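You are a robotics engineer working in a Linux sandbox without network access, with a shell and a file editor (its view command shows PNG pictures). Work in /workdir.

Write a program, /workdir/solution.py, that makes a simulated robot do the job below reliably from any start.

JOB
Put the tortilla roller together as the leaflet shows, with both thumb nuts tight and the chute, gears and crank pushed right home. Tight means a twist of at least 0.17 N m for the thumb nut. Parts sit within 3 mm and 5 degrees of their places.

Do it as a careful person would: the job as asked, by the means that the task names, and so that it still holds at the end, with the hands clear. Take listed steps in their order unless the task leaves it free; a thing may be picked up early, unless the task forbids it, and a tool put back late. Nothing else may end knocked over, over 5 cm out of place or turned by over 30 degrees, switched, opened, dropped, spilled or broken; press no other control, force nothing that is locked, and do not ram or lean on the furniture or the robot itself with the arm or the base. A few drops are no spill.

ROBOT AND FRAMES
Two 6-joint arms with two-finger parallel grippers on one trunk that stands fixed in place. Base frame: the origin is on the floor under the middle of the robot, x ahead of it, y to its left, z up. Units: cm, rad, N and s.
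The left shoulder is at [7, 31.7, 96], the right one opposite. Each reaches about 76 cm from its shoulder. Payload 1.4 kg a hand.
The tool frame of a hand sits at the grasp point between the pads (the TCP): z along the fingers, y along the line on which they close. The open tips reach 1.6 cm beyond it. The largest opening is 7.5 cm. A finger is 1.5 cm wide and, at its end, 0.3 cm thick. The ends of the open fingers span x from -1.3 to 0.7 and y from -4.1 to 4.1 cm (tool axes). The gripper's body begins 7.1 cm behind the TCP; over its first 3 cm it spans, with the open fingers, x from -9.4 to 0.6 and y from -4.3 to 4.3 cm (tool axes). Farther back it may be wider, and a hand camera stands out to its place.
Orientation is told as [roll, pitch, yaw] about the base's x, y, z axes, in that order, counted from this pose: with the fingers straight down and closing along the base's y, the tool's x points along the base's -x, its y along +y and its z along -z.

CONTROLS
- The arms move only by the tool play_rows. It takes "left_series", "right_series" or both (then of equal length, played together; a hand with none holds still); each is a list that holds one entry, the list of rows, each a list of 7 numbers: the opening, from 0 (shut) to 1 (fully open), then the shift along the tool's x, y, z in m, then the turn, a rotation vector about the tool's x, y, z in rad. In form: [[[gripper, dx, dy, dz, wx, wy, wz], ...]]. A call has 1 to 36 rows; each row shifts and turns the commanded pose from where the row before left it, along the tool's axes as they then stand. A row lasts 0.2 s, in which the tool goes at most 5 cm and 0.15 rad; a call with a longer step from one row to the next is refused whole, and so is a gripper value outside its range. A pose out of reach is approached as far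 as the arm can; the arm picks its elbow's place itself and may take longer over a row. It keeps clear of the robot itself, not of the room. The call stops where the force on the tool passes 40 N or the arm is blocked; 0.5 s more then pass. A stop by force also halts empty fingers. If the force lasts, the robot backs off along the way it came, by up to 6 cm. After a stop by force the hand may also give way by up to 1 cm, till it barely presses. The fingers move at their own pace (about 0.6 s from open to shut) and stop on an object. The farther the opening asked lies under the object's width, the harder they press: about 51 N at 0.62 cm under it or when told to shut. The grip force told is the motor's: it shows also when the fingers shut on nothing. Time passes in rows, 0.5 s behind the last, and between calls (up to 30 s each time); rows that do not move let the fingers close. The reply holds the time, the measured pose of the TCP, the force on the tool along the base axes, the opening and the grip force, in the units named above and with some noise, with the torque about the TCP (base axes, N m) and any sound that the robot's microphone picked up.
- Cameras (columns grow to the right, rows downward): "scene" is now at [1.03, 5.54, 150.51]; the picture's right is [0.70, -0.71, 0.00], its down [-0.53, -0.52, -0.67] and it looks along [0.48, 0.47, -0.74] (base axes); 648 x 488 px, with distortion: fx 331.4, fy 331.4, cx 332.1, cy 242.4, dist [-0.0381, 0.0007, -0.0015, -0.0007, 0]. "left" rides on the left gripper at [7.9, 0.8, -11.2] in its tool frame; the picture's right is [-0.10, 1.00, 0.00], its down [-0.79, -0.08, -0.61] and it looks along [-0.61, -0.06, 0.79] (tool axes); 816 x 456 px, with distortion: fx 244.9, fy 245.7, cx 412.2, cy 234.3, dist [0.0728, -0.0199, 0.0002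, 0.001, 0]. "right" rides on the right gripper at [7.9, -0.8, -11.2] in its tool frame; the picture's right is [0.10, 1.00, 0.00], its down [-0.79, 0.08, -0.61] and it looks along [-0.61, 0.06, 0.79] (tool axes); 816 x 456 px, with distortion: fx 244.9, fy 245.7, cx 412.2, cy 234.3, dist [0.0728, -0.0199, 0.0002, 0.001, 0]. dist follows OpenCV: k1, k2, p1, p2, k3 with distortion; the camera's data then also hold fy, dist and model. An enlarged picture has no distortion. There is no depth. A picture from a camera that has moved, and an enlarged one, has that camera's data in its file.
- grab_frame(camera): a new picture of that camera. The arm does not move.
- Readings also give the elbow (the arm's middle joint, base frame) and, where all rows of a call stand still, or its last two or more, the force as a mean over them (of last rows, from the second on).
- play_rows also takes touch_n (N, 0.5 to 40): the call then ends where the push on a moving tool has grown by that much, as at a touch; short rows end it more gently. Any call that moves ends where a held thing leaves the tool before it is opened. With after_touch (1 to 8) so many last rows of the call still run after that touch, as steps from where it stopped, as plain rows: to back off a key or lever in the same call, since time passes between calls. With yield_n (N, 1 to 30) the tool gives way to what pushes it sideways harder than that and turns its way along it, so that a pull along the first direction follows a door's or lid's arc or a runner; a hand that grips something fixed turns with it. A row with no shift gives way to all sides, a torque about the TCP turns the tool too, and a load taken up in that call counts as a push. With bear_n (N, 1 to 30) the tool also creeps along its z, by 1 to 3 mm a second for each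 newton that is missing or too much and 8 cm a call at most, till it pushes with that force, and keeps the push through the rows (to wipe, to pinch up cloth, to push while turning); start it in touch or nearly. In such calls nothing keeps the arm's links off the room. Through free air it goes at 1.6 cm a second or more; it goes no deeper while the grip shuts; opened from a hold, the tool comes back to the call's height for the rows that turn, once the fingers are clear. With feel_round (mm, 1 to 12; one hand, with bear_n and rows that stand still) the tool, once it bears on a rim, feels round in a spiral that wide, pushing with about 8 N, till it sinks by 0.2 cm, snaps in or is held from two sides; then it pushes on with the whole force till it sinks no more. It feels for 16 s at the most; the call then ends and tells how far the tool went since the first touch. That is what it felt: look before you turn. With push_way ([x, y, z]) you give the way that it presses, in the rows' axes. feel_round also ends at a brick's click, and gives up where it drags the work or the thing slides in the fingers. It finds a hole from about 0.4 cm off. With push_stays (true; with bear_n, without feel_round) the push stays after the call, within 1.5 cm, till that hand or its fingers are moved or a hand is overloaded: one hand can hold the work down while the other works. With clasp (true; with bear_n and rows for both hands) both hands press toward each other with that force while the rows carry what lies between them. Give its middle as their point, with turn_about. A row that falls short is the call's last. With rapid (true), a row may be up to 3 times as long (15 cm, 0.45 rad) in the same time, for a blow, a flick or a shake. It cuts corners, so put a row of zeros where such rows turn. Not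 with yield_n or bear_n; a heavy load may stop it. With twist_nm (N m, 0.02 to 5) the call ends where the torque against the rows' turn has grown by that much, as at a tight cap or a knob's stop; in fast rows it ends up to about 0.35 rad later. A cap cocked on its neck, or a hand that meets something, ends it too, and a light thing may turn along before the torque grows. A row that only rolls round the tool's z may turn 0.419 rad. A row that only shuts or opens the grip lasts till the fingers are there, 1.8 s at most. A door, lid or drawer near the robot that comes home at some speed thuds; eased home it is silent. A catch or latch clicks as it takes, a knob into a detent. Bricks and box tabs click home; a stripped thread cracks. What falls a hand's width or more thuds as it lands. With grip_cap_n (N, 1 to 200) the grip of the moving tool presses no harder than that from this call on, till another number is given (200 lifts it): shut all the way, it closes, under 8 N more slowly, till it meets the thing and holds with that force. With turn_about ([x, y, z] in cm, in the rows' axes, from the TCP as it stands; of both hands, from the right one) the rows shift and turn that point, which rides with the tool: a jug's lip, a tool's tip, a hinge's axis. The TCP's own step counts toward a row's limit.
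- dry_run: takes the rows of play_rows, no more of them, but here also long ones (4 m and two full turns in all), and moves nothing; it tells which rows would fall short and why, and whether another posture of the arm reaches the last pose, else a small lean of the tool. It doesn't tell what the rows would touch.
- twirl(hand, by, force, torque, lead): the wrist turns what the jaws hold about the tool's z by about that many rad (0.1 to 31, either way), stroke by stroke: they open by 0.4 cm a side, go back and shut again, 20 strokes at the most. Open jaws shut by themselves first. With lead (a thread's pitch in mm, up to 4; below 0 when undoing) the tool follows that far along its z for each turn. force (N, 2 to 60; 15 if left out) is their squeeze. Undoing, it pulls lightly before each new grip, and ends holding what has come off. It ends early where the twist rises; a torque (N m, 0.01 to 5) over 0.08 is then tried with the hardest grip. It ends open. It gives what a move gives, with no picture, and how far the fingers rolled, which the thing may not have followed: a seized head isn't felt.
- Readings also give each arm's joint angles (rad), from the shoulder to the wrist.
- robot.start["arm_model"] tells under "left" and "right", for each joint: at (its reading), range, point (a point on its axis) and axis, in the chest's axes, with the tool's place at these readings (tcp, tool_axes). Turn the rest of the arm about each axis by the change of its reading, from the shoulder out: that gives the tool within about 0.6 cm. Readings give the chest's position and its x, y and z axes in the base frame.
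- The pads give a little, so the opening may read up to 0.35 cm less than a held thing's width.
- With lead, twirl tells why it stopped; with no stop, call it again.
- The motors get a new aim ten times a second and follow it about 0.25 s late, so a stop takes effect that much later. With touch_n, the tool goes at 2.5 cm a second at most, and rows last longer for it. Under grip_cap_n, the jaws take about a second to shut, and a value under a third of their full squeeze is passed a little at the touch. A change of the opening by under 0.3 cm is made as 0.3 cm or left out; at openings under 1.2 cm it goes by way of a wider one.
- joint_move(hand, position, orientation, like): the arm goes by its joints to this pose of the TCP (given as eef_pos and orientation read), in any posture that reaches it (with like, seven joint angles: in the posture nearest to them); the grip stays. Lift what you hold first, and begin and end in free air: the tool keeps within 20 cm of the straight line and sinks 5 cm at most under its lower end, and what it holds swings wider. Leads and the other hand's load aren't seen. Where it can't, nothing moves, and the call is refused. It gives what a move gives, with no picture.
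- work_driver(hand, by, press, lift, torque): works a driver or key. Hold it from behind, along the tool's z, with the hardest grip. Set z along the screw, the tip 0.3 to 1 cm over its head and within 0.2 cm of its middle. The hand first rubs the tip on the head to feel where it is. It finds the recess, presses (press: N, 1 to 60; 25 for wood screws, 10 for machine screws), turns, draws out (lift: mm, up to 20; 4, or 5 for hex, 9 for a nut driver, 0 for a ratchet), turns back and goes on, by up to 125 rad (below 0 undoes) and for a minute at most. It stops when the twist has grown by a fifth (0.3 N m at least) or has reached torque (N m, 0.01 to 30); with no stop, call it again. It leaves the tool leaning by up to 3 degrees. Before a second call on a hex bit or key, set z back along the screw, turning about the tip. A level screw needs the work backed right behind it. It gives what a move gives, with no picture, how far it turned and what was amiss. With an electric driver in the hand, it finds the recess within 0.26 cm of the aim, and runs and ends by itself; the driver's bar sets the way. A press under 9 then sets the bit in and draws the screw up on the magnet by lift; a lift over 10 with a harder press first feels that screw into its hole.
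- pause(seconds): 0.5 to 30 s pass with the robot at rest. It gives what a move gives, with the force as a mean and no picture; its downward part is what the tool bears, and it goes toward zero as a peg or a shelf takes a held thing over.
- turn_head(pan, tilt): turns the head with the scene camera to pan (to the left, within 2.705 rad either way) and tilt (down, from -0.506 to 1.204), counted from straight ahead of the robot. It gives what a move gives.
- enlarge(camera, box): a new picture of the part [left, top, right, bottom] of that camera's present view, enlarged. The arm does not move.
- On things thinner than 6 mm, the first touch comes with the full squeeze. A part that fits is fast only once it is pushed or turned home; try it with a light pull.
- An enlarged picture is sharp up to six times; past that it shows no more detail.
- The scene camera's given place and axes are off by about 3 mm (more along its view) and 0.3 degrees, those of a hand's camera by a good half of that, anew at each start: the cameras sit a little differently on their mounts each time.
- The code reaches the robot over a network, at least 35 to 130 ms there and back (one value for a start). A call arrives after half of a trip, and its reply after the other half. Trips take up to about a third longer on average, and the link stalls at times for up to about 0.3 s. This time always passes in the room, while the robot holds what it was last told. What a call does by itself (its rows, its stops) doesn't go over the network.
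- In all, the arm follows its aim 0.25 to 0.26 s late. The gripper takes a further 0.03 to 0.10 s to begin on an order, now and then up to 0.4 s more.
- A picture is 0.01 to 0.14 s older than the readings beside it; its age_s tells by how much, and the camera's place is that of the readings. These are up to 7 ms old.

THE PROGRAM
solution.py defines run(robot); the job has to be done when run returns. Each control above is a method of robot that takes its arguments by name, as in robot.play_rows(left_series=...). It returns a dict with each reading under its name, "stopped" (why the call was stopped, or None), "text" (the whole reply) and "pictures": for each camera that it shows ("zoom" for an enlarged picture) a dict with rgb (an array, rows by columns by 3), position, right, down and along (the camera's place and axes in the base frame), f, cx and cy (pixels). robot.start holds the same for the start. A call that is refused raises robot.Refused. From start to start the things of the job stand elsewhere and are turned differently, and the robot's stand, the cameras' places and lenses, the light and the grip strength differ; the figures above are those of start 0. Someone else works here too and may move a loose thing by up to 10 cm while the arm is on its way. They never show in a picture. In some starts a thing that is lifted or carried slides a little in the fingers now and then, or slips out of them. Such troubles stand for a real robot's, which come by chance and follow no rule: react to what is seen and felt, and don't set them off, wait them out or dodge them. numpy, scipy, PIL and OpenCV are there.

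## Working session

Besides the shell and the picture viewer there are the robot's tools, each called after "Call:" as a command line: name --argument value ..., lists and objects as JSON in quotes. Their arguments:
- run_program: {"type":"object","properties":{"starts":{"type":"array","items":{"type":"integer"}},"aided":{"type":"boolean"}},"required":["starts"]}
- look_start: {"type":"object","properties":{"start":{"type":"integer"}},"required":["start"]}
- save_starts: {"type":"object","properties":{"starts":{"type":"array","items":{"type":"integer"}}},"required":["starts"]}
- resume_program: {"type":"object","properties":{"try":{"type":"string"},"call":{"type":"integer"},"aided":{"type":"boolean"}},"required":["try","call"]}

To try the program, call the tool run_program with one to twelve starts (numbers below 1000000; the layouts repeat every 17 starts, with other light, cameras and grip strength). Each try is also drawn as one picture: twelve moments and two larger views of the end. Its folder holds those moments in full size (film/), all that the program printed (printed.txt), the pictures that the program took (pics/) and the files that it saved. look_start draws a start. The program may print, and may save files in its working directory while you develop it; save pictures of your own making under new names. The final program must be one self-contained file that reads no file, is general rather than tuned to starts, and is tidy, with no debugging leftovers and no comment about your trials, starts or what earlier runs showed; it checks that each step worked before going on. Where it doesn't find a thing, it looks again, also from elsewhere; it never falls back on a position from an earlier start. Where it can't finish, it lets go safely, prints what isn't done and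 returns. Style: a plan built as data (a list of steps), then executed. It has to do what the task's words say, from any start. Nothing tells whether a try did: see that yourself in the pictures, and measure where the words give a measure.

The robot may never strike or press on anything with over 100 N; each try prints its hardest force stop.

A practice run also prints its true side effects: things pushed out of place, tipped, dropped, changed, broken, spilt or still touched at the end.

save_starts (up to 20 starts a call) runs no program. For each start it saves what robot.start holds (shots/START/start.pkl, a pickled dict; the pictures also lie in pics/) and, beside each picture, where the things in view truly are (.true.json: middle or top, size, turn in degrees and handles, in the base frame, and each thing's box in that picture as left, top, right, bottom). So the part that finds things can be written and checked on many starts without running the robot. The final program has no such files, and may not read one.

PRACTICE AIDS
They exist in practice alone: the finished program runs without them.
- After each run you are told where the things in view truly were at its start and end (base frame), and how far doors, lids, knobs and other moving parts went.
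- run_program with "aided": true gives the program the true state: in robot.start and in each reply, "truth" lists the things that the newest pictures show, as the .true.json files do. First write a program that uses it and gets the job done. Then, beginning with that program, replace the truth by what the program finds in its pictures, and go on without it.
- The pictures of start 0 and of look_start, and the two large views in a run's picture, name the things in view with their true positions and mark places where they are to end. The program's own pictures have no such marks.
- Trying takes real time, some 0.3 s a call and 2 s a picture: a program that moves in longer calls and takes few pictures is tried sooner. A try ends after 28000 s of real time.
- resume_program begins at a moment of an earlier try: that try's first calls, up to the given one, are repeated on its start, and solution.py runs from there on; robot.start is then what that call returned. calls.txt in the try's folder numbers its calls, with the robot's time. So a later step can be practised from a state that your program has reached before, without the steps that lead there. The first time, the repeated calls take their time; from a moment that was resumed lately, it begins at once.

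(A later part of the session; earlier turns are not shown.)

```bash
cd /workdir && cat src/g_plan.py && cat src/f_room.py
```

```text
# ---------------------------------------------------------------- choosing an arm and a hold

HOVER, REACH_IN, LET_GO = 4.0, 1.2, 0.7
DETOUR = 7
DOWNWARD = np.diag([-1.0, 1, -1])
RESTING_SPOTS = [(x, y) for x in range(-40, 41, 2) for y in range(-21, 8, 2)]
OFF_THE_TABLE = [box((-60, -60, 0), (60, -24.6, 12)), box((47, -60, 0), (90, 60, 12))]


class Entry:
    """A way to put a part in or down: its poses from where it hovers to where it is let go, and its price.
    A way to put it down also tells the pose in which it comes to rest."""

    def __init__(self, poses, cost=0.0, rest=None):
        self.poses, self.cost, self.rest = np.array(poses), cost, rest


# An arm's grip on a part, told for the turn `same` that leaves the part as it is, and the side (tool axes) from which
# the hand comes. A hold that is too skewed to carry the part comes with the poses through which to drag it.
Hold = collections.namedtuple('Hold', 'cost arm same grip width side drag', defaults=[-Z, None])


def strain(arm, tools):
    """Joint angles for tool poses (moments last), and a price that rises near the joints' limits."""
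    angles = angles_for(arm.side, tools)
    slack = arm.slack(angles).min(-1)
    return angles, np.where((slack > 0.05) & (tools[..., -1, 2, 2] < 0.1), 0.12 / np.maximum(slack, 0.05), np.inf)


def squeeze(gaps):
    return np.where(gaps > 0.04, 0.25 / (np.maximum(gaps, 0) + 0.12), np.inf)


def approach(tools, sides=-Z):
    stages = np.stack([tools, tools, tools, shift(z=1.5) @ tools], -3)
    stages[..., :3, 3] += np.array([0, 1.5, HOVER, 0])[:, None] * (tools[..., :3, :3] @ sides[..., None])[..., None, :, 0]
    return stages


def pick_gaps(room, arm, part, pose, angles, widths, margin=0.35):
    """How closely the hand passes all things on these approaches to the part at this pose."""
    floor = box((-15, -15, -2), (15, 15, 0), shift(*pose[:2, 3], moved(pose, part.kind.skin)[:, 2].min()))
    obstacles = room.obstacles(None, [part], placed(part.kind.solids, pose) + [floor])
    return clearance(arm, angles[:, :3], widths[:, None] + REACH_IN, obstacles, margin=margin).min(1) if len(angles) else np.zeros(0)


def squirming(kind, tools, widths):
    """The price of pinching a roller's drum askew, from which it rolls out of the fingers."""
    return 30 * tools[..., 2, 1] ** 2 * (widths > 3) * (kind in ROLLERS)


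def pick_costs(room, arm, part, pose, roughly=False):
    """The price of each of the kind's grips (columns) on the part at this pose, for each of its like turns (rows)."""
    kind = part.kind
    tools = (pose @ kind.alike)[:, None] @ kind.grips
    angles, costs = strain(arm, tools[:, :, None] if roughly else approach(tools))
    if not roughly:
        reached = np.isfinite(costs)
        costs[reached] += squeeze(pick_gaps(room, arm, part, pose, angles[reached], np.broadcast_to(kind.widths, costs.shape)[reached]))
    return costs + kind.costs + squirming(kind, tools, kind.widths)


def entry_costs(room, arm, part, entry, turns, grips_, widths, roughly=False, grace=0.0):
    """The price of the entry for each grip (columns), with the part turned in each of these ways (rows)."""
    tools = np.moveaxis((entry.poses[:, None] @ turns)[:, :, None] @ grips_, 0, 2)
    leaving = tools[:, :, -1:] @ np.array([shift(z=z) for z in (0, -1.5, -3)])
    angles, costs = strain(arm, np.concatenate([tools, leaving], 2))
    openings = np.broadcast_to(widths[:, None] + LET_GO * (np.arange(angles.shape[2]) >= len(entry.poses)), angles.shape[:3])
    if np.isfinite(costs).any() and not roughly:
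        obstacles = room.obstacles(None, [part])
        for moments, weight in ((slice(-3, -2), 1), (slice(None), 0.5)):
            left = np.isfinite(costs)
            if left.any():
                costs[left] += weight * squeeze(clearance(arm, angles[left][:, moments], openings[left][:, moments], obstacles).min(1) + grace)
    return costs + entry.cost


class Planner:
    """Finds the cheapest way to bring a part to one of its entries: at once, or by way of a free place on the table."""

    def __init__(self, room, part, entries=(), keep_free=()):
        self.room, self.part, self.kind, self.entries, self.keep_free = room, part, part.kind, entries, keep_free
        self.endings = {}

    def ending(self, arm):
        """What the cheapest entry costs with each grip."""
        if arm not in self.endings:
            kind, costs = self.kind, np.full(len(self.kind.grips), np.inf)
            for entry in self.entries:
                costs = np.minimum(costs, entry_costs(self.room, arm, self.part, entry, kind.alike, kind.grips, kind.widths).min(0))
            self.endings[arm] = costs
        return self.endings[arm]

    def onward(self, pose, roughly):
        """What it costs to bring the part in from this pose; failing that, to lift and turn it; failing that, to drag it on."""
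        goals = np.array([entry.poses[-1] for entry in self.entries] or [pose])[:, None] @ self.kind.alike
        further = 2 * DETOUR + 2 * np.linalg.norm((goals - pose)[..., :3, :3], axis=(2, 3)).min()
        lifted = min((pick_costs(self.room, arm, self.part, pose, roughly) + np.minimum(self.ending(arm), further)).min()
                     for arm in self.room.hands)
        return min(lifted, 5 * DETOUR + 0.5 * min(norm(pose[:2, 3] - (6, 30 * arm.side)) for arm in self.room.hands))

    def gaps(self, poses, flattened_to=np.inf, every=2):
        """How far the part stays from the table's edges and from all that stands on it, at these poses."""
        points = self.kind.skin[::every] @ np.swapaxes(poses[..., :3, :3], -1, -2) + poses[..., None, :3, 3]
        points[..., 2] = TABLE + np.clip(points[..., 2] - TABLE, 0.9, flattened_to)
        more = [*self.keep_free, *placed(OFF_THE_TABLE, self.room.frame)]
        return self.room.obstacles(None, [self.part], more).distance(points, 2.0).min(-1)

    def stances(self):
        """Ways to set the part down: as it is let go, as it then rests, and the price. Parts that can roll cost more,
        and a toppled bar is let go at a lean from which it falls upright."""
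        kind, rests, toppled = self.kind, self.kind.rests, bool(self.part.pose[2, 2] < 0.7)
        level_ = {GEAR: [(rests[-1], 0)] + [(rests[0] @ spin, 4) for spin in spins(X, 28)[:6:2]],
                  CRANK: [(rest, 0) for rest in rests[:2]],
                  NUT: [(rests[0], 0)] + [(rests[-1], 3)] * toppled}.get(kind, [(rests[0], 0)])
        leans = [(Y, 21), (Y, 26), (X, 55), (X, 70)] if kind is BAR and toppled else []
        return ([(rest, rest, price) for rest, price in level_]
                + [(kind.grounded(turn(axis, angle * DEG)), shift(y=-4 * axis[0]) @ rests[0], 0.05 * angle) for axis, angle in leans])

    def resting_places(self, stances):
        """Entries that set the part down somewhere free; it costs more to cover a thing."""
        places = np.array([self.room.frame @ shift(*spot) @ M for spot in RESTING_SPOTS for M in spins(Z, 12)])
        poses, rests, prices = zip(*((places @ pose, places @ rest, np.full(len(places), price)) for pose, rest, price in stances))
        poses, rests, prices = map(np.concatenate, (poses, rests, prices))
        some = np.random.default_rng(0).permutation(len(poses))[:12000]
        some = some[self.gaps(poses[some], every=len(self.kind.skin) // 25 + 1) > 0.7][:1200]
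        poses, rests, prices = poses[some], rests[some], prices[some]
        gaps = np.minimum(np.minimum(self.gaps(poses), self.gaps(rests)), self.gaps(shift(z=4) @ poses))
        prices = prices + 2 / np.maximum(gaps, 0.1) - 1 + 3 * (self.gaps(poses, 0.9) < 0)
        return [Entry([shift(z=3) @ poses[k], poses[k]], prices[k], rests[k]) for k in np.flatnonzero(gaps > 0.7)[:700]]

    def drags(self):
        """Entries that move the part a little way, barely lifted."""
        pose, lift, steps = self.part.pose, shift(z=0.4), np.arange(-12, 13, 2)
        drop = TABLE - moved(pose, self.kind.skin)[:, 2].min()
        ends = np.array([shift(x, y, drop) @ turn(Z, yaw * DEG, self.part.centre) @ pose for x in steps for y in steps for yaw in range(-30, 31, 15)])
        ends = ends[self.gaps(ends) > 0.7]
        ways = np.array([[lift @ between(pose, shift(z=max(-drop, 0)) @ end, share) for share in np.linspace(0, 1, 7)] + [end] for end in ends])
        ways = ways[self.gaps(ways[:, :-1]).min(1) > min(0.5, self.gaps(lift @ pose) - 0.1)] if len(ways) else ways
        return [Entry(way, 0.1 * norm(gap(pose, way[-1]) * [1, 1, 1, 10, 10, 10]), way[-1]) for way in ways]

    def best_detour(self, arm, entries, turns, grips_, widths, costs):
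        """The cheapest of these entries for grips with these prices, counting what follows: (price, entry, turn, grip)."""
        rough = [(entry_costs(self.room, arm, self.part, entry, turns, grips_, widths, True) + costs).min() for entry in entries]
        rough = [price + self.onward(entry.rest, True) if np.isfinite(price) else price for price, entry in zip(rough, entries)]
        best = (np.inf, None, None, None)
        for k in np.argsort(rough)[:400]:
            if rough[k] + 2.5 >= best[0]:
                break
            prices = entry_costs(self.room, arm, self.part, entries[k], turns, grips_, widths) + costs
            if np.isfinite(prices.min()) and (price := prices.min() + self.onward(entries[k].rest, False)) < best[0]:
                best = (price, entries[k], *np.unravel_index(prices.argmin(), prices.shape))
        return best

    def dislike(self, tools, near):
        """A price for tool poses that are turned otherwise than `near`, or are like holds that have failed."""
        prices = 0 if near is None else 8 * np.linalg.norm((tools - near)[..., :3, :3], axis=(-2, -1))
        return prices + sum(4 * np.exp(-np.linalg.norm((tools - poor) * [1.5, 1.5, 1.5, 0.3], axis=(-2, -1))) for poor in self.room.poor_holds)

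    def skewed_grips(self, arm, near, margin):
        """Searches round the usual grips for pinches that fit where those don't: their tool poses, widths, sides and prices."""
        kind, chance, tip = self.kind, np.random.default_rng(0), 1.1
        seeds = ((self.part.pose @ kind.alike)[:, None] @ kind.grips).reshape(-1, 4, 4)
        which, skews = chance.integers(len(seeds), size=30000), chance.normal(size=(30000, 4)) * (0.35, 0.35, 0.35, 0.6)
        for spread in (0.2, 0.15, 0.1, 0.1, 0.05, 0.05, 0.03, 0.02, 0.02, 0.01):
            usual, tools = seeds[which], seeds[which]
            tools[:, :3, :3] = Rotation.from_rotvec(skews[:, :3]).as_matrix() @ usual[:, :3, :3]
            tools[:, :3, 3] += tip * (usual - tools)[:, :3, 2]
            skew = np.arccos(np.clip((usual[:, :3, 1] * tools[:, :3, 1]).sum(1), 0.5, 1))
            widths = (kind.widths[which % len(kind.grips)] + tip * np.sin(skew)) / np.cos(skew)
            sides = np.outer(np.sin(skews[:, 3]), X) - np.outer(np.cos(skews[:, 3]), Z)
            angles, prices = strain(arm, approach(tools, sides))
            prices += skews[:, 3] ** 2 + 4 * skew ** 2 + 12 * (tools - usual)[:, 2, 1] ** 2 + squirming(kind, tools, widths) + self.dislike(tools, near)
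            prices[(skew > 0.85) | (widths + REACH_IN > WIDEST)] = np.inf
            reached = np.isfinite(prices)
            gaps = pick_gaps(self.room, arm, self.part, self.part.pose, angles[reached], widths[reached], margin)
            prices[reached] += np.where(gaps > 0.04, 2 * squeeze(gaps), 100 - 20 * gaps)
            order = np.argsort(prices)
            best = order[np.sort(np.unique(which[order], return_index=True)[1])][:40]
            skews = (skews[best, None] + chance.normal(size=(len(best), 60, 4)) * spread * (np.arange(60) > 0)[:, None]).reshape(-1, 4)
            which = np.repeat(which[best], 60)
        best = best[prices[best] < 100]
        return tools[best], widths[best], sides[best], prices[best]

    def hold(self, arms, near=None):
        """The cheapest hold on the lying part, or None; with `near`, one that is turned much like this tool pose."""
        kind, pose, picks, holds = self.kind, self.part.pose, {}, []
        if self.entries and not any(np.isfinite(self.ending(arm)).any() for arm in self.room.hands):
            raise Trouble(f'no hand can put the {kind.name} in its place')
        for arm in arms:
            picks[arm] = pick_costs(self.room, arm, self.part, pose) + self.dislike((pose @ kind.alike)[:, None] @ kind.grips, near)
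            costs = picks[arm] + self.ending(arm)
            same, which = np.unravel_index(costs.argmin(), costs.shape)
            holds.append(Hold(costs.min(), arm, kind.alike[same], kind.grips[which], kind.widths[which]))
        for arm, costs in picks.items():
            if costs.min() + DETOUR + 4 < min(hold.cost for hold in holds):
                some = np.argsort(costs, axis=None)[:min(np.isfinite(costs).sum(), 60)]
                same, which = np.unravel_index(some, costs.shape)
                price, _, _, k = self.best_detour(arm, self.resting_places(self.stances()), kind.alike,
                                                  kind.alike[same] @ kind.grips[which], kind.widths[which], costs.flat[some])
                if k is not None:
                    holds.append(Hold(price + DETOUR, arm, kind.alike[same[k]], kind.grips[which[k]], kind.widths[which[k]]))
        for margin in (0.35, 0, -0.3):
            for arm in arms if np.isinf(min(hold.cost for hold in holds)) else ():
                tools, widths, sides, costs = self.skewed_grips(arm, near, margin)
                if len(tools):
                    grips_ = inverse(pose) @ tools
                    price, entry, _, k = self.best_detour(arm, self.drags(), np.eye(4)[None], grips_, widths, costs)
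                    holds.append(Hold(price + DETOUR, arm, np.eye(4), grips_[k], widths[k], sides[k], entry.poses) if entry else
                                 Hold(costs[0] + 20 * DETOUR, arm, np.eye(4), grips_[0], widths[0], sides[0]))
        return min((hold for hold in holds if np.isfinite(hold.cost)), key=lambda hold: hold.cost, default=None)

    def entry(self, carry, rest_first=False):
        """The cheapest entry for the part as it truly lies in the hand; failing all, one that sets it down as it hangs."""
        grip, width, turns = inverse(carry.held)[None], np.array([carry.width]), self.kind.alike
        price, entry, same = np.inf, None, None
        if not rest_first:
            prices = np.array([entry_costs(self.room, carry.arm, self.part, one, turns, grip, width, grace=0.1)[:, 0] for one in self.entries])
            k, same = np.unravel_index(prices.argmin(), prices.shape)
            price, entry = prices.min(), self.entries[k]
        hanging = [(self.kind.grounded(rigid(carry.pose[:3, :3], np.zeros(3))), self.kind.rests[0], 0)]
        for stances, dear in ((self.stances(), DETOUR + 4), (hanging, np.inf)):
            if price >= dear:
                detour = self.best_detour(carry.arm, self.resting_places(stances), turns, grip, width, 0)
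                if detour[0] + DETOUR < price:
                    price, entry, same = detour[:3]
        if np.isinf(price):
            raise Trouble(f'the {self.kind.name} can be brought nowhere with this grip')
        return Entry(entry.poses @ turns[same], entry.cost, None if entry.rest is None else entry.rest @ turns[same])


def viewpoints(room, arm, target, distances, gap_wanted):
    """Joint angles from which the hand's camera sees the target just past the fingers, and where the camera then is."""
    bearing = np.arctan2(target[1] - 30 * arm.side, target[0] - 6)
    turns = np.array([(bearing + swing, -lean, roll) for swing in np.arange(-3, 4) * 0.4 for lean in np.arange(0, 1.5, 0.2)
                      for roll in np.arange(-4, 5) * 0.4])
    axes = Rotation.from_euler('ZYZ', turns).as_matrix() @ DOWNWARD
    tools = np.tile(np.eye(4), (len(distances), len(axes), 1, 1))
    tools[..., :3, :3] = axes
    for k, distance in enumerate(distances):
        tools[k, :, :3, 3] = target - axes @ (arm.mount[:3, 3] + distance * np.array([-0.33, 0, 0.944]))
    angles = angles_for(arm.side, tools.reshape(-1, 4, 4))
    angles = angles[arm.slack(angles) > 0.15]
    angles = angles[clearance(arm, angles, WIDEST, room.obstacles(arm), far=gap_wanted + 1) > gap_wanted] if len(angles) else angles
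    return angles, (links(arm.side, angles)[-1] @ arm.mount)[:, :3, 3]


# ---------------------------------------------------------------- the room, and ways through it

class Trouble(Exception):
    """Something went otherwise than planned."""


class Part:
    """A thing and where it is taken to be. It may sit in a slot, be perched on the machine, or have got lost from that place."""

    def __init__(self, kind, pose=None):
        self.kind, self.pose, self.slot, self.perched, self.lost = kind, pose, None, False, False

    @property
    def solids(self):
        return placed(self.kind.solids, self.pose)

    @property
    def centre(self):
        return moved(self.pose, self.kind.middle)

    def corners(self, border=0.0):
        return moved(self.pose, corners(self.kind.shape.low - border, self.kind.shape.high + border))


ROBOT_SOLIDS = [box((-20, -41, 0), (16, 41, 89)), rod(8, 89, 160, (-1, 0))]
WORKTOP = [box((-60, -26, -5), (60, 60, -0.3)), box((-80, -80, -74), (-46.4, 60, 120)), box((54, -60, -74), (90, 60, 18))]
BACKDROP = [box((-32, 0, 0), (32, 20, 32), shift(0, 14, 0) @ turn(X, -20 * DEG))]


class Room:
    """Where the frame, the parts and the arms are; `hands` are the arms that are ready for work. It also recalls
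    which kinds may have toppled, where each was sought in vain, the tool poses at which a hold has failed,
    and the spots of the table that the head could not see."""

    def __init__(self, link):
        self.link, self.head, self.arms = link, Head(link), [Arm(link, name) for name in SIDES]
        self.frame, self.board, self.leaflet = None, Part(BOARD), Part(LEAFLET)
        self.parts = [self.leaflet, self.board, *map(Part, (CHUTE, HOPPER, PLAIN, FORMING, CRANK, BAR, BAR, GEAR, GEAR, NUT, NUT))]
        self.hands, self.carry, self.done = [], None, set()
        self.toppled, self.missed_at, self.poor_holds, self.unseen = set(), collections.defaultdict(list), [], np.zeros((0, 3))

    def part_in(self, slot):
        return next((part for part in self.parts if part.slot == slot.name), None)

    def ground(self, point):
        on_board = self.board.pose is not None and (np.abs(moved(inverse(self.board.pose), point))[:2] < BOARD.shape.high[:2]).all()
        return TABLE + BOARD_TOP * on_board

    def obstacles(self, arm, without=(), more=()):
        solids = ROBOT_SOLIDS + list(more)
        if self.frame is not None:
            solids = solids + placed(WORKTOP + FRAME_SOLIDS + BACKDROP * (self.leaflet.pose is None), self.frame)
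        solids = solids + [solid for part in self.parts if part.pose is not None and part not in without for solid in part.solids]
        return Obstacles(solids + [solid for other in self.arms if arm not in (None, other) for solid in other.solids()])

    def sights(self, without=()):
        return [(part.kind.shape, part.pose) for part in self.parts if part.pose is not None and part not in without]

    def arm_balls(self):
        balls = [arm.silhouette(arm.angles, arm.opening) for arm in self.arms]
        return np.vstack([centres for centres, _ in balls]), np.concatenate([radii for _, radii in balls]) + 0.25

    def scene(self, points, without=(), least=0.17):
        """A scene picture of these points that knows what stands in the way."""
        view = self.head.look(points, least)
        view.blocked_by, view.balls = self.sights(without), self.arm_balls()
        return view


def clearance(arm, angles, opening, obstacles, load=None, far=2.0, margin=0.0):
    """The least gap between the obstacles and the arm with its load (points in the tool's axes), for a stack of angles.
    All but the fingers count as thicker by the margin."""
    centres, radii = arm.balls(angles, opening)
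    radii = radii + margin * (radii >= 1.4)
    least = np.minimum(*((obstacles.distance(centres[..., some, :], far + radii[some].max()) - radii[some]).min(-1)
                         for some in (radii < 1.4, radii >= 1.4)))
    if load is not None:
        tools = links(arm.side, angles)[-1]
        points = load @ np.swapaxes(tools[..., :3, :3], -1, -2) + tools[..., None, :3, 3]
        least = np.minimum(least, obstacles.distance(points, far).min(-1))
    return least


def raised(arm, angles, up, back):
    """Joint angles with the hand higher and nearer, and leaning forward as far as the wrist needs it."""
    outward = np.array([np.cos(angles[0]), np.sin(angles[0]), 0])
    pose = shift(*(up * Z - back * outward)) @ links(arm.side, angles)[-1]
    options = angles_for(arm.side, np.array([turn(np.cross(outward, Z), lean, pose[:3, 3]) @ pose for lean in np.arange(12) * 0.08]))
    return list(options[arm.slack(options) > 0.04][:1])


def shortest(nodes, free):
    """The shortest way from the first of these joint angles to the second by free straight ways between them, or None."""
    lengths = np.linalg.norm((np.array(nodes)[:, None] - np.array(nodes)) * JOINT_LEVERS, axis=2) + 3
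    proven = np.zeros(lengths.shape, bool)
    while (before := dijkstra(lengths, indices=1, return_predecessors=True)[1])[0] >= 0:
        way = [0]
        while way[-1] != 1:
            way.append(before[way[-1]])
        for a, b in zip(way, way[1:]):
            if not proven[a, b] and not free(nodes[a], nodes[b]):
                lengths[a, b] = lengths[b, a] = np.inf
                break
            proven[a, b] = proven[b, a] = True
        else:
            return [nodes[k] for k in way]
    return None


def roam(arm, start, end, free):
    """Grows a tree of free ways from either end till the two meet. Returns the joint angles on the way between."""
    trees, chance = ([[start]], [[end]]), np.random.default_rng(0)
    for k in range(1500):
        own, other = trees[k % 2], trees[1 - k % 2]
        way = own[int(len(own) * chance.random() ** 0.5)]
        step = way[-1] + chance.normal(size=6) * chance.choice([1.5, 4, 9]) / JOINT_LEVERS
        if arm.slack(step) > 0.04 and free(way[-1], step):
            own.append(way + [step])
            for rest in (min(other, key=lambda rest: norm((rest[-1] - step) * JOINT_LEVERS)), other[-1]):
                if free(step, rest[-1]):
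                    return own[-1][1:] + rest[1:]
    return []


def route(arm, start, end, opening, obstacles, load=None, gap_wanted=1.8):
    """A short list of joint angles from start to end with free straight ways between them, or None."""
    ends = np.array([start, end])
    room_at_ends = np.minimum(clearance(arm, ends, opening, obstacles, load), gap_wanted)
    centres_at_ends = arm.balls(ends, opening)[0]

    def free(a, b):
        angles = np.linspace(a, b, int(norm((b - a) * JOINT_LEVERS) / 1.2) + 3)
        away = np.linalg.norm(arm.balls(angles, opening)[0][:, None, 0] - centres_at_ends[:, 0], axis=2)
        needed = np.minimum((room_at_ends - 0.1 - 0.3 * np.abs(room_at_ends) + 0.15 * away).min(1), gap_wanted)
        return (clearance(arm, angles, opening, obstacles, load) >= needed).all()

    nodes = list(angles_for(arm.side, links(arm.side, ends)[-1] @ shift(z=-6)))
    for angles in (start, end, (start + end) / 2):
        for up, back in ((2, 0), (5, 0), (9, 0), (14, 0), (20, 4), (2, 5), (8, 7), (14, 12), (24, 15)):
            nodes += raised(arm, angles, up, back)
    nodes = [start, end] + [angles for angles in nodes if arm.slack(angles) > 0.04 and free(angles, angles)]
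    return shortest(nodes, free) or shortest(nodes + roam(arm, start, end, free), free)
```

```bash
cd /workdir && cat src/i_hands.py
```

```text
# ---------------------------------------------------------------- handling parts

FRAME_BOX = corners((-9, -8, 3), (9, 8, 14))
FIT_FLOOR = np.diag(np.array([0.012] * 3 + [0.0006] * 3) ** 2)
SIGHTING_STARTS = [(None, 0), (6, 0), *((20, start) for start in np.random.default_rng(0).normal(size=(6, 6)) * 0.8)]
# Where to offer a part, time after time: along the line in which its place is least sure, across that, and how twisted.
OFFERS = [(0, 0, 0), (0.16, 0, 0), (-0.16, 0, 0), (0.08, 0.14, 0.08), (0.08, -0.14, -0.08), (0.3, 0, 0), (0, 0, -0.08), (0, 0, 0.08),
          (-0.08, 0.14, 0), (-0.08, -0.14, 0), (0.24, 0.14, 0), (0.24, -0.14, 0), (-0.3, 0, 0)]


def travel(room, arm, end, pace=3.5):
    """Takes the arm round everything to these joint angles, with the part that it holds."""
    carry = room.carry if room.carry and room.carry.arm is arm else None
    load = carry and moved(carry.held, carry.part.kind.skin)
    way = route(arm, arm.angles, end, max(arm.opening, arm.asked), room.obstacles(arm, [carry and carry.part]), load)
    if way is None:
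        raise Trouble(f'the {arm.name} arm finds no free way')
    stopped = arm.follow(way, pace)
    if stopped:
        raise Trouble(f'the {arm.name} arm was stopped: {stopped}')


def park(room, but=None):
    for arm in room.arms:
        if arm is not but and norm(arm.angles - arm.home) > 0.1:
            travel(room, arm, arm.home)


def go_to(room, arm, tool):
    park(room, arm)
    travel(room, arm, angles_for(arm.side, tool))


def sight(room, arm, points=None, without=(), more=()):
    """Looks at the frame, and so learns where the hand truly is. Returns the view, or None if the frame isn't made out."""
    view = arm.look(moved(room.frame, FRAME_BOX) if points is None else points)
    view.blocked_by += room.sights(without) + list(more)
    pivot, fits = moved(room.frame, (0, 0, 8)), []
    doubt = 1.5 * arm.doubt(pivot)
    for reach, start in SIGHTING_STARTS:
        fits.append(Fit(FRAME, room.frame, [view], doubt, reach, pivot, 1200, start))
        fit = max(fits, key=lambda fit: fit.match + fit.weakest - 0.008 * fit.state @ fit.state)
        if len(fits) > 1 and (fit.weakest > 0.5 or fit.count < 120):
            break
    if fit.match < 0.5 or fit.count < 120 or (fit.weakest < 0.42 and norm(fit.state) > 2.5):
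        return None
    arm.learn(room.frame @ inverse(fit.pose) @ arm.pose, fit.spread + FIT_FLOOR, pivot)
    view.pose, view.blocked_by = arm.pose @ arm.mount, [(hand_shape(arm.opening), arm.pose)]
    return view


def close_up(room, arm, points, without):
    view = arm.look(points)
    view.blocked_by += room.sights([room.board, *without]) + [(FRAME, room.frame)]
    return view


def tools_at(point, azimuths, leans, rolls, contact):
    """Tool poses that put the contact (tool axes) on the point, leaning from straight down toward each azimuth."""
    turns = np.array([(azimuth, -lean, roll) for azimuth in azimuths for lean in leans for roll in rolls])
    tools = np.tile(np.eye(4), (len(turns), 1, 1))
    tools[:, :3, :3] = Rotation.from_euler('ZYZ', turns).as_matrix() @ DOWNWARD
    tools[:, :3, 3] = point - tools[:, :3, :3] @ contact
    return tools


def effort(arm, angles):
    return np.linalg.norm((angles - arm.angles) * JOINT_LEVERS, axis=1) / 60 + 0.1 / arm.slack(angles)


def calibrate(room, arm):
    """Shows the frame to the hand's camera in a few unlike postures; tells whether it was made out in enough of them."""
    arm.check_mount()
    tried, seen = [], 0
    for _ in range(8):
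        options = viewpoints(room, arm, moved(room.frame, (0, 0, 7)), (28, 34) if seen else (32, 40), 4 if seen else 6)[0]
        if not len(options) or seen == 4:
            break
        price = effort(arm, options)
        for angles in tried:
            price += 4 * np.exp(-np.linalg.norm((options - angles) * [2, 2, 2, 1.5, 1.5, 0.8], axis=1))
        travel(room, arm, options[np.argmin(price)])
        tried.append(arm.angles)
        seen += sight(room, arm) is not None
    return seen >= 3


def calibrate_arms(room):
    for arm in room.arms:
        park(room, arm)
        if arm not in room.hands and calibrate(room, arm):
            room.hands.append(arm)
    if not room.hands:
        raise Trouble('neither hand makes out the frame')


def look_from(room, target, price_of, distances=(18, 22), arms=None):
    """Takes a hand's camera to where it sees the target freely, from a direction with a low price. Returns the arm."""
    obstacles, offers = room.obstacles(None), []
    for arm in arms or room.hands:
        angles, eyes = viewpoints(room, arm, target, distances, 2.5)
        if len(angles):
            ways = (eyes - target) / np.linalg.norm(eyes - target, axis=1, keepdims=True)
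            gaps = obstacles.distance(target + ways[:, None] * np.arange(3, 16.0)[:, None], 1.0).min(1)
            prices = effort(arm, angles) + price_of(ways) + 5 * (1 - np.maximum(gaps, 0))
            offers.append((prices.min(), arm, angles[prices.argmin()]))
    if not offers:
        raise Trouble('no hand can look there')
    _, arm, angles = min(offers, key=lambda offer: offer[0])
    park(room, arm)
    arm.asked = WIDEST
    travel(room, arm, angles)
    return arm


def best_of(fits):
    return max(fits, key=lambda fit: fit.match)


def phases(kind):
    """The turns from which to fit a part with teeth or ridges."""
    pitch = {GEAR: TOOTH, NUT: RIDGE}.get(kind)
    return [turn(kind.axle, share * pitch) for share in (0, -1 / 3, 1 / 3)] if pitch else [np.eye(4)]


def fit_lying(kind, pose, view, shifts, yaw, most=700, tilt=0.005):
    """Fits a part that lies on something. A gear is fitted by its patch of colour first, then by its teeth."""
    def doubt(shifts, yaw):
        free = leeway(pose, shifts, (tilt, tilt, yaw))
        return free if kind.axle is None else np.column_stack([free, np.append(np.zeros(3), pose[:3, :3] @ kind.axle * 0.05)])

    if kind is GEAR and shifts[0] > 0.2:
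        patches = view.stencil('gold', 0.7 * view.focal[0] / moved(inverse(view.pose), pose[:3, 3])[2])
        pose = Fit(GEAR_BLANK, pose, [patches], leeway(pose, shifts, (tilt, tilt, yaw)), most=280).pose
        shifts, yaw = np.minimum(shifts, 0.15), min(yaw, 0.05)
    return best_of(Fit(kind.shape, pose @ phase, [view], doubt(shifts, yaw), most=most) for phase in phases(kind))


def end_match(kind, pose, view):
    """How well the two tips of a roller show where they would be with it lying this way round."""
    lengthwise, scores = unit(np.subtract(*view.project(moved(pose, (X, -X))))), []
    for spin in np.arange(12) * np.pi / 24:
        outline = Outline(kind.shape, pose @ turn(X, spin), view, 2500)
        x = outline.points[:, 0]
        tips = ((x < kind.shape.low[0] + 0.15) | (x > kind.shape.high[0] - 0.15)) & (np.abs(outline.across @ lengthwise) > 0.6)
        scores.append(outline.support()[tips].sum() / (tips.sum() + 3) if tips.any() else 0)
    return np.mean(np.sort(scores)[-4:])


def right_way_round(kind, pose, view, trust=1.0):
    """The roller's pose, turned end for end if its tips speak against it; the more it is trusted, the plainer they must."""
    other = turn(Z, np.pi, pose[:3, 3]) @ pose
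    return other if end_match(kind, other, view) > (1 + 2 * trust) * end_match(kind, pose, view) + 0.15 * trust else pose


def refit(room, arm, part, shifts=(0.5, 0.5, 0.35), yaw=0.06):
    """Looks at a lying part from the hand and corrects its pose. Returns the view."""
    kind, view = part.kind, close_up(room, arm, part.corners(1.0 + shifts[0]), [part])
    fit = fit_lying(kind, part.pose, view, shifts, yaw)
    if fit.match < 0.65 or fit.weakest < 0.45:
        around = (fit_lying(kind, shift(*M[:3, 0]) @ part.pose, view, (0.5, 0.5, 0.2), 0.08) for M in spins(Z, 6))
        wider = best_of([fit_lying(kind, part.pose, view, (1.2, 1.2, 0.3), 0.15), *around])
        fit = wider if wider.match > fit.match + 0.05 else fit
    if fit.match < (0.7 if shifts[0] > 0.2 else 0.5) and kind in room.toppled and not part.perched:
        spot = shift(*part.centre[:2], room.ground(part.centre))
        other = best_of(fit_lying(kind, spot @ pose, view, (0.8, 0.8, 0.15), 0.1, 280) for pose in lying(kind, kind.rests))
        fit = other if other.match > max(0.6, fit.match + 0.07) else fit
    if fit.match < 0.6:
        leaning = best_of(fit_lying(kind, turn(M[:3, 0], 0.17, part.centre) @ part.pose, view, (0.6, 0.6, 0.3), 0.08, tilt=0.06) for M in spins(Z, 8))
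        fit = leaning if leaning.match > max(0.55, fit.match + 0.12) else fit
    if fit.match < 0.5 or fit.weakest < 0.3 or fit.count < 60:
        part.perched, part.lost = False, True
        room.toppled.add(kind)
        room.missed_at[kind].append(part.centre)
        raise Trouble(f'the {kind.name} is not where it was')
    part.pose = fit.pose
    return view


class Carry:
    """A part in a hand; `held` is its pose in the tool's axes."""

    def __init__(self, room, part, hold):
        self.room, self.part, self.arm, self.width = room, part, hold.arm, hold.width
        self.held, self.match = inverse(hold.grip), 0.7

    @property
    def pose(self):
        return self.arm.pose @ self.held

    def tool_for(self, pose):
        return pose @ inverse(self.held)

    def gripping(self):
        return max(self.width - 0.6, 0.1) < self.arm.opening < self.width + 0.5

    def block(self, view):
        view.blocked_by = view.blocked_by[:1] + self.room.sights([self.part, self.room.board]) + [(FRAME, self.room.frame)]
        return view

    def made_out(self):
        """Looks closely at how the part lies in the hand, and tells whether it is found there, or else is out of sight."""
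        kind, tool, best = self.part.kind, self.arm.pose, None
        self.part.pose = self.pose
        view = self.block(self.arm.look(self.part.corners(1.0)))
        for scale in (1, 3, 8):
            doubt = leeway(tool, np.array([0.15, 0.04, 0.15]) * scale, np.array([0.015, 0.04, 0.015]) * scale, tool)
            fit = Fit(kind.shape, self.pose, [view], doubt, pivot=moved(tool, (0, 0, 1)))
            if best is None or fit.match + fit.weakest > best.match + best.weakest + 0.08:
                best = fit
            if best.match > self.match - 0.07 and best.weakest > 0.45:
                break
            if best.count < 40:
                return True
        if best.match < 0.45 or best.weakest < 0.25:
            return False
        self.held, self.part.pose, self.match = inverse(tool) @ best.pose, best.pose, best.match
        return True

    def inspect(self):
        if not (self.gripping() and self.made_out()):
            raise Trouble(f'the {self.part.kind.name} has slipped')

    def has_slid(self, view):
        """Whether a wider view shows the part elsewhere in the hand than it was."""
        tool = self.arm.pose
        doubt = np.hstack([leeway(tool, (0.1, 0.1, 0.01), 0, view.pose)[:, :3], leeway(tool, 0, (0.01, 0.03, 0.01), tool)[:, 3:]])
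        fit = Fit(self.part.kind.shape, self.pose, [self.block(view)], doubt)
        change = doubt @ fit.state
        return fit.match < self.match - 0.1 or norm(change[:3]) > 0.06 or norm(change[3:]) * self.part.kind.size > 0.15

    def bring(self, pose):
        travel(self.room, self.arm, angles_for(self.arm.side, self.tool_for(pose)), 2.5)

    def watch(self):
        """Looks at the part with the scene camera, and so learns where the hand is."""
        view = self.room.scene(self.part.corners(1.0), [self.part])
        view.blocked_by.append((FRAME, self.room.frame))
        pivot = self.part.centre
        fit = Fit(self.part.kind.shape, self.pose, [view], 2 * self.arm.doubt(pivot), pivot=pivot)
        if fit.match < 0.55 or fit.count < 120:
            return False
        self.arm.learn(self.tool_for(fit.pose), fit.spread + 9 * FIT_FLOOR, pivot)
        return True

    def measure(self):
        """Finds the part's pose from what the cameras see of it and of the frame."""
        self.part.pose = self.pose
        points = np.vstack([self.part.corners(0.5), moved(self.room.frame, FRAME_BOX)])
        view = sight(self.room, self.arm, points, [self.part], [(self.part.kind.shape, self.pose)])
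        if view is None or not self.gripping() or self.has_slid(view):
            self.inspect()
        known = (self.part.kind.size > 12 and self.watch()) or view is not None
        self.part.pose = self.pose
        return known

    def align(self, pose, within):
        for _ in range(3):
            known = self.measure()
            miss = gap(self.pose, pose)
            if known and norm(miss[:3]) < within and norm(miss[3:]) * max(self.part.kind.size, 6) < 3 * within:
                return
            self.arm.glide(self.tool_for(pose))

    def offer(self, near, inside, unsure=None):
        """Offers the part to its opening, each time a little elsewhere, till it has gone in. Tells whether it has."""
        way = unit((inside - near)[:3, 3])
        sideways = unit(np.cross(way, (self.arm.pose @ self.arm.mount - self.pose)[:3, 3] if unsure is None else unsure))
        across = np.array([np.cross(sideways, way), sideways])
        for *offset, twist in OFFERS:
            aside = nudge(np.append(offset @ across, way * twist * (self.part.kind in (GEAR, CRANK))), near[:3, 3])
            self.arm.play([self.tool_for(shift(*-way * back) @ aside @ near) for back in (0.5, 0.5, 0.25, 0.05)])
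            self.measure()
            self.arm.play([self.tool_for(aside @ between(near, inside, share)) for share in (0, 0.05, 0.15, 0.3, 0.5, 0.75, 1)])
            self.measure()
            miss = gap(inside, self.pose)
            if miss[:3] @ way > -0.33 and norm(across @ miss[:3]) < 0.5 and norm(across @ miss[3:]) < 0.12:
                return True
            self.arm.glide(shift(*-way * (0.4 + norm((inside - near)[:3, 3]))) @ self.arm.pose)
        return False

    def lead(self, pose, touch=10):
        """Takes the part slowly to the pose, unless it meets something."""
        self.arm.glide(self.tool_for(pose), 0.4, touch_n=touch)

    def short_of(self, pose, way):
        return float((pose[:3, 3] - self.pose[:3, 3]) @ way)

    def let_go(self):
        self.part.pose, self.room.carry = self.pose, None
        self.arm.grip(self.width + LET_GO)
        self.arm.glide(self.arm.pose @ shift(z=-3), 0.6)

    def abandon(self):
        """Lets go without knowing how the part comes to rest."""
        self.let_go()
        self.part.lost = True
        self.room.toppled.add(self.part.kind)


def hover(room, planner):
    """Takes a hand over the lying part and makes sure of its place. Returns the hold to take."""
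    part = planner.part
    for tries in range(4):
        hold, believed = part.pose is not None and planner.hold(room.hands), part.pose
        if not hold:
            break
        arm, tool = hold.arm, believed @ hold.same @ hold.grip @ shift(*HOVER * hold.side)
        wide = min(hold.width + 3, WIDEST)
        arm.asked = wide if clearance(arm, angles_for(arm.side, tool), wide, room.obstacles(None)) > 0.7 else hold.width + REACH_IN
        go_to(room, arm, tool)
        if norm(part.centre - room.frame[:3, 3]) < 22:
            sight(room, arm)
        view = refit(room, arm, part)
        if not tries and room.ground(part.centre) > TABLE and norm(gap(believed, part.pose)[:2]) > 1.6:
            survey(room)
            continue
        if part.kind in ROLLERS:
            part.pose = right_way_round(part.kind, part.pose, view)
        hold = planner.hold([arm], arm.pose)
        if hold is not None and norm(gap(tool, part.pose @ hold.same @ hold.grip @ shift(*HOVER * hold.side)) * [1, 1, 1, 5, 5, 5]) < 2.5:
            return hold
    raise Trouble(f'no hand can take the {part.kind.name}')


def pinch(room, part, hold):
    """Goes down from where the hand hovers, and shuts it on the part."""
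    arm, grip = hold.arm, hold.same @ hold.grip
    arm.asked = hold.width + REACH_IN
    arm.glide(part.pose @ grip @ shift(*2 * hold.side))
    refit(room, arm, part, (0.15, 0.15, 0.15), 0.02)
    tool = part.pose @ grip
    room.poor_holds.append(tool)
    touched = arm.play([tool @ shift(*far * hold.side) for far in (1.8, 1.6, 1.2, 0.7, 0.25, 0)], touch_n=20)
    if arm.home_in(tool, 0.12, 1) or touched and norm(gap(arm.pose, tool)[:3]) > 0.3:
        arm.glide(tool @ shift(*HOVER * hold.side))
        raise Trouble(f'the hand met something on its way to the {part.kind.name}')
    arm.grip(0)
    room.carry = Carry(room, part, hold)


def lift(carry):
    """Lifts the part a little, and puts it back if it doesn't lie in the hand as it should."""
    arm, part, start = carry.arm, carry.part, carry.arm.pose
    arm.glide(shift(z=3.5 if part.perched else 1.5) @ start, 0.5)
    if not (carry.gripping() and carry.made_out()):
        arm.glide(start, 0.5, touch_n=15)
        carry.abandon()
        raise Trouble(f'the {part.kind.name} is not held well')
    part.perched = False
    carry.room.missed_at[part.kind].clear()
    carry.room.poor_holds.pop()


def drag(carry, poses):
    """Draws the part through these poses and leaves it there."""
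    tools = [carry.tool_for(pose) for pose in poses]
    carry.arm.play([step for a, b in zip([carry.arm.pose, *tools], tools) for step in carry.arm.line(a, b, 0.7)])
    carry.abandon()


def put_down(carry, entry):
    """Sets the part on the table. Tells whether it is sure to lie as planned."""
    pose, planned = entry.poses[-1], carry.tool_for(entry.poses[-1])
    carry.bring(entry.poses[0])
    sure = carry.made_out() and np.allclose(entry.rest, pose) and norm(gap(planned, carry.tool_for(pose))[3:]) < 0.12
    carry.arm.glide(carry.tool_for(pose) if sure else planned, 0.4, touch_n=12)
    carry.let_go() if sure else carry.abandon()
    carry.part.pose = entry.rest
    return sure
```

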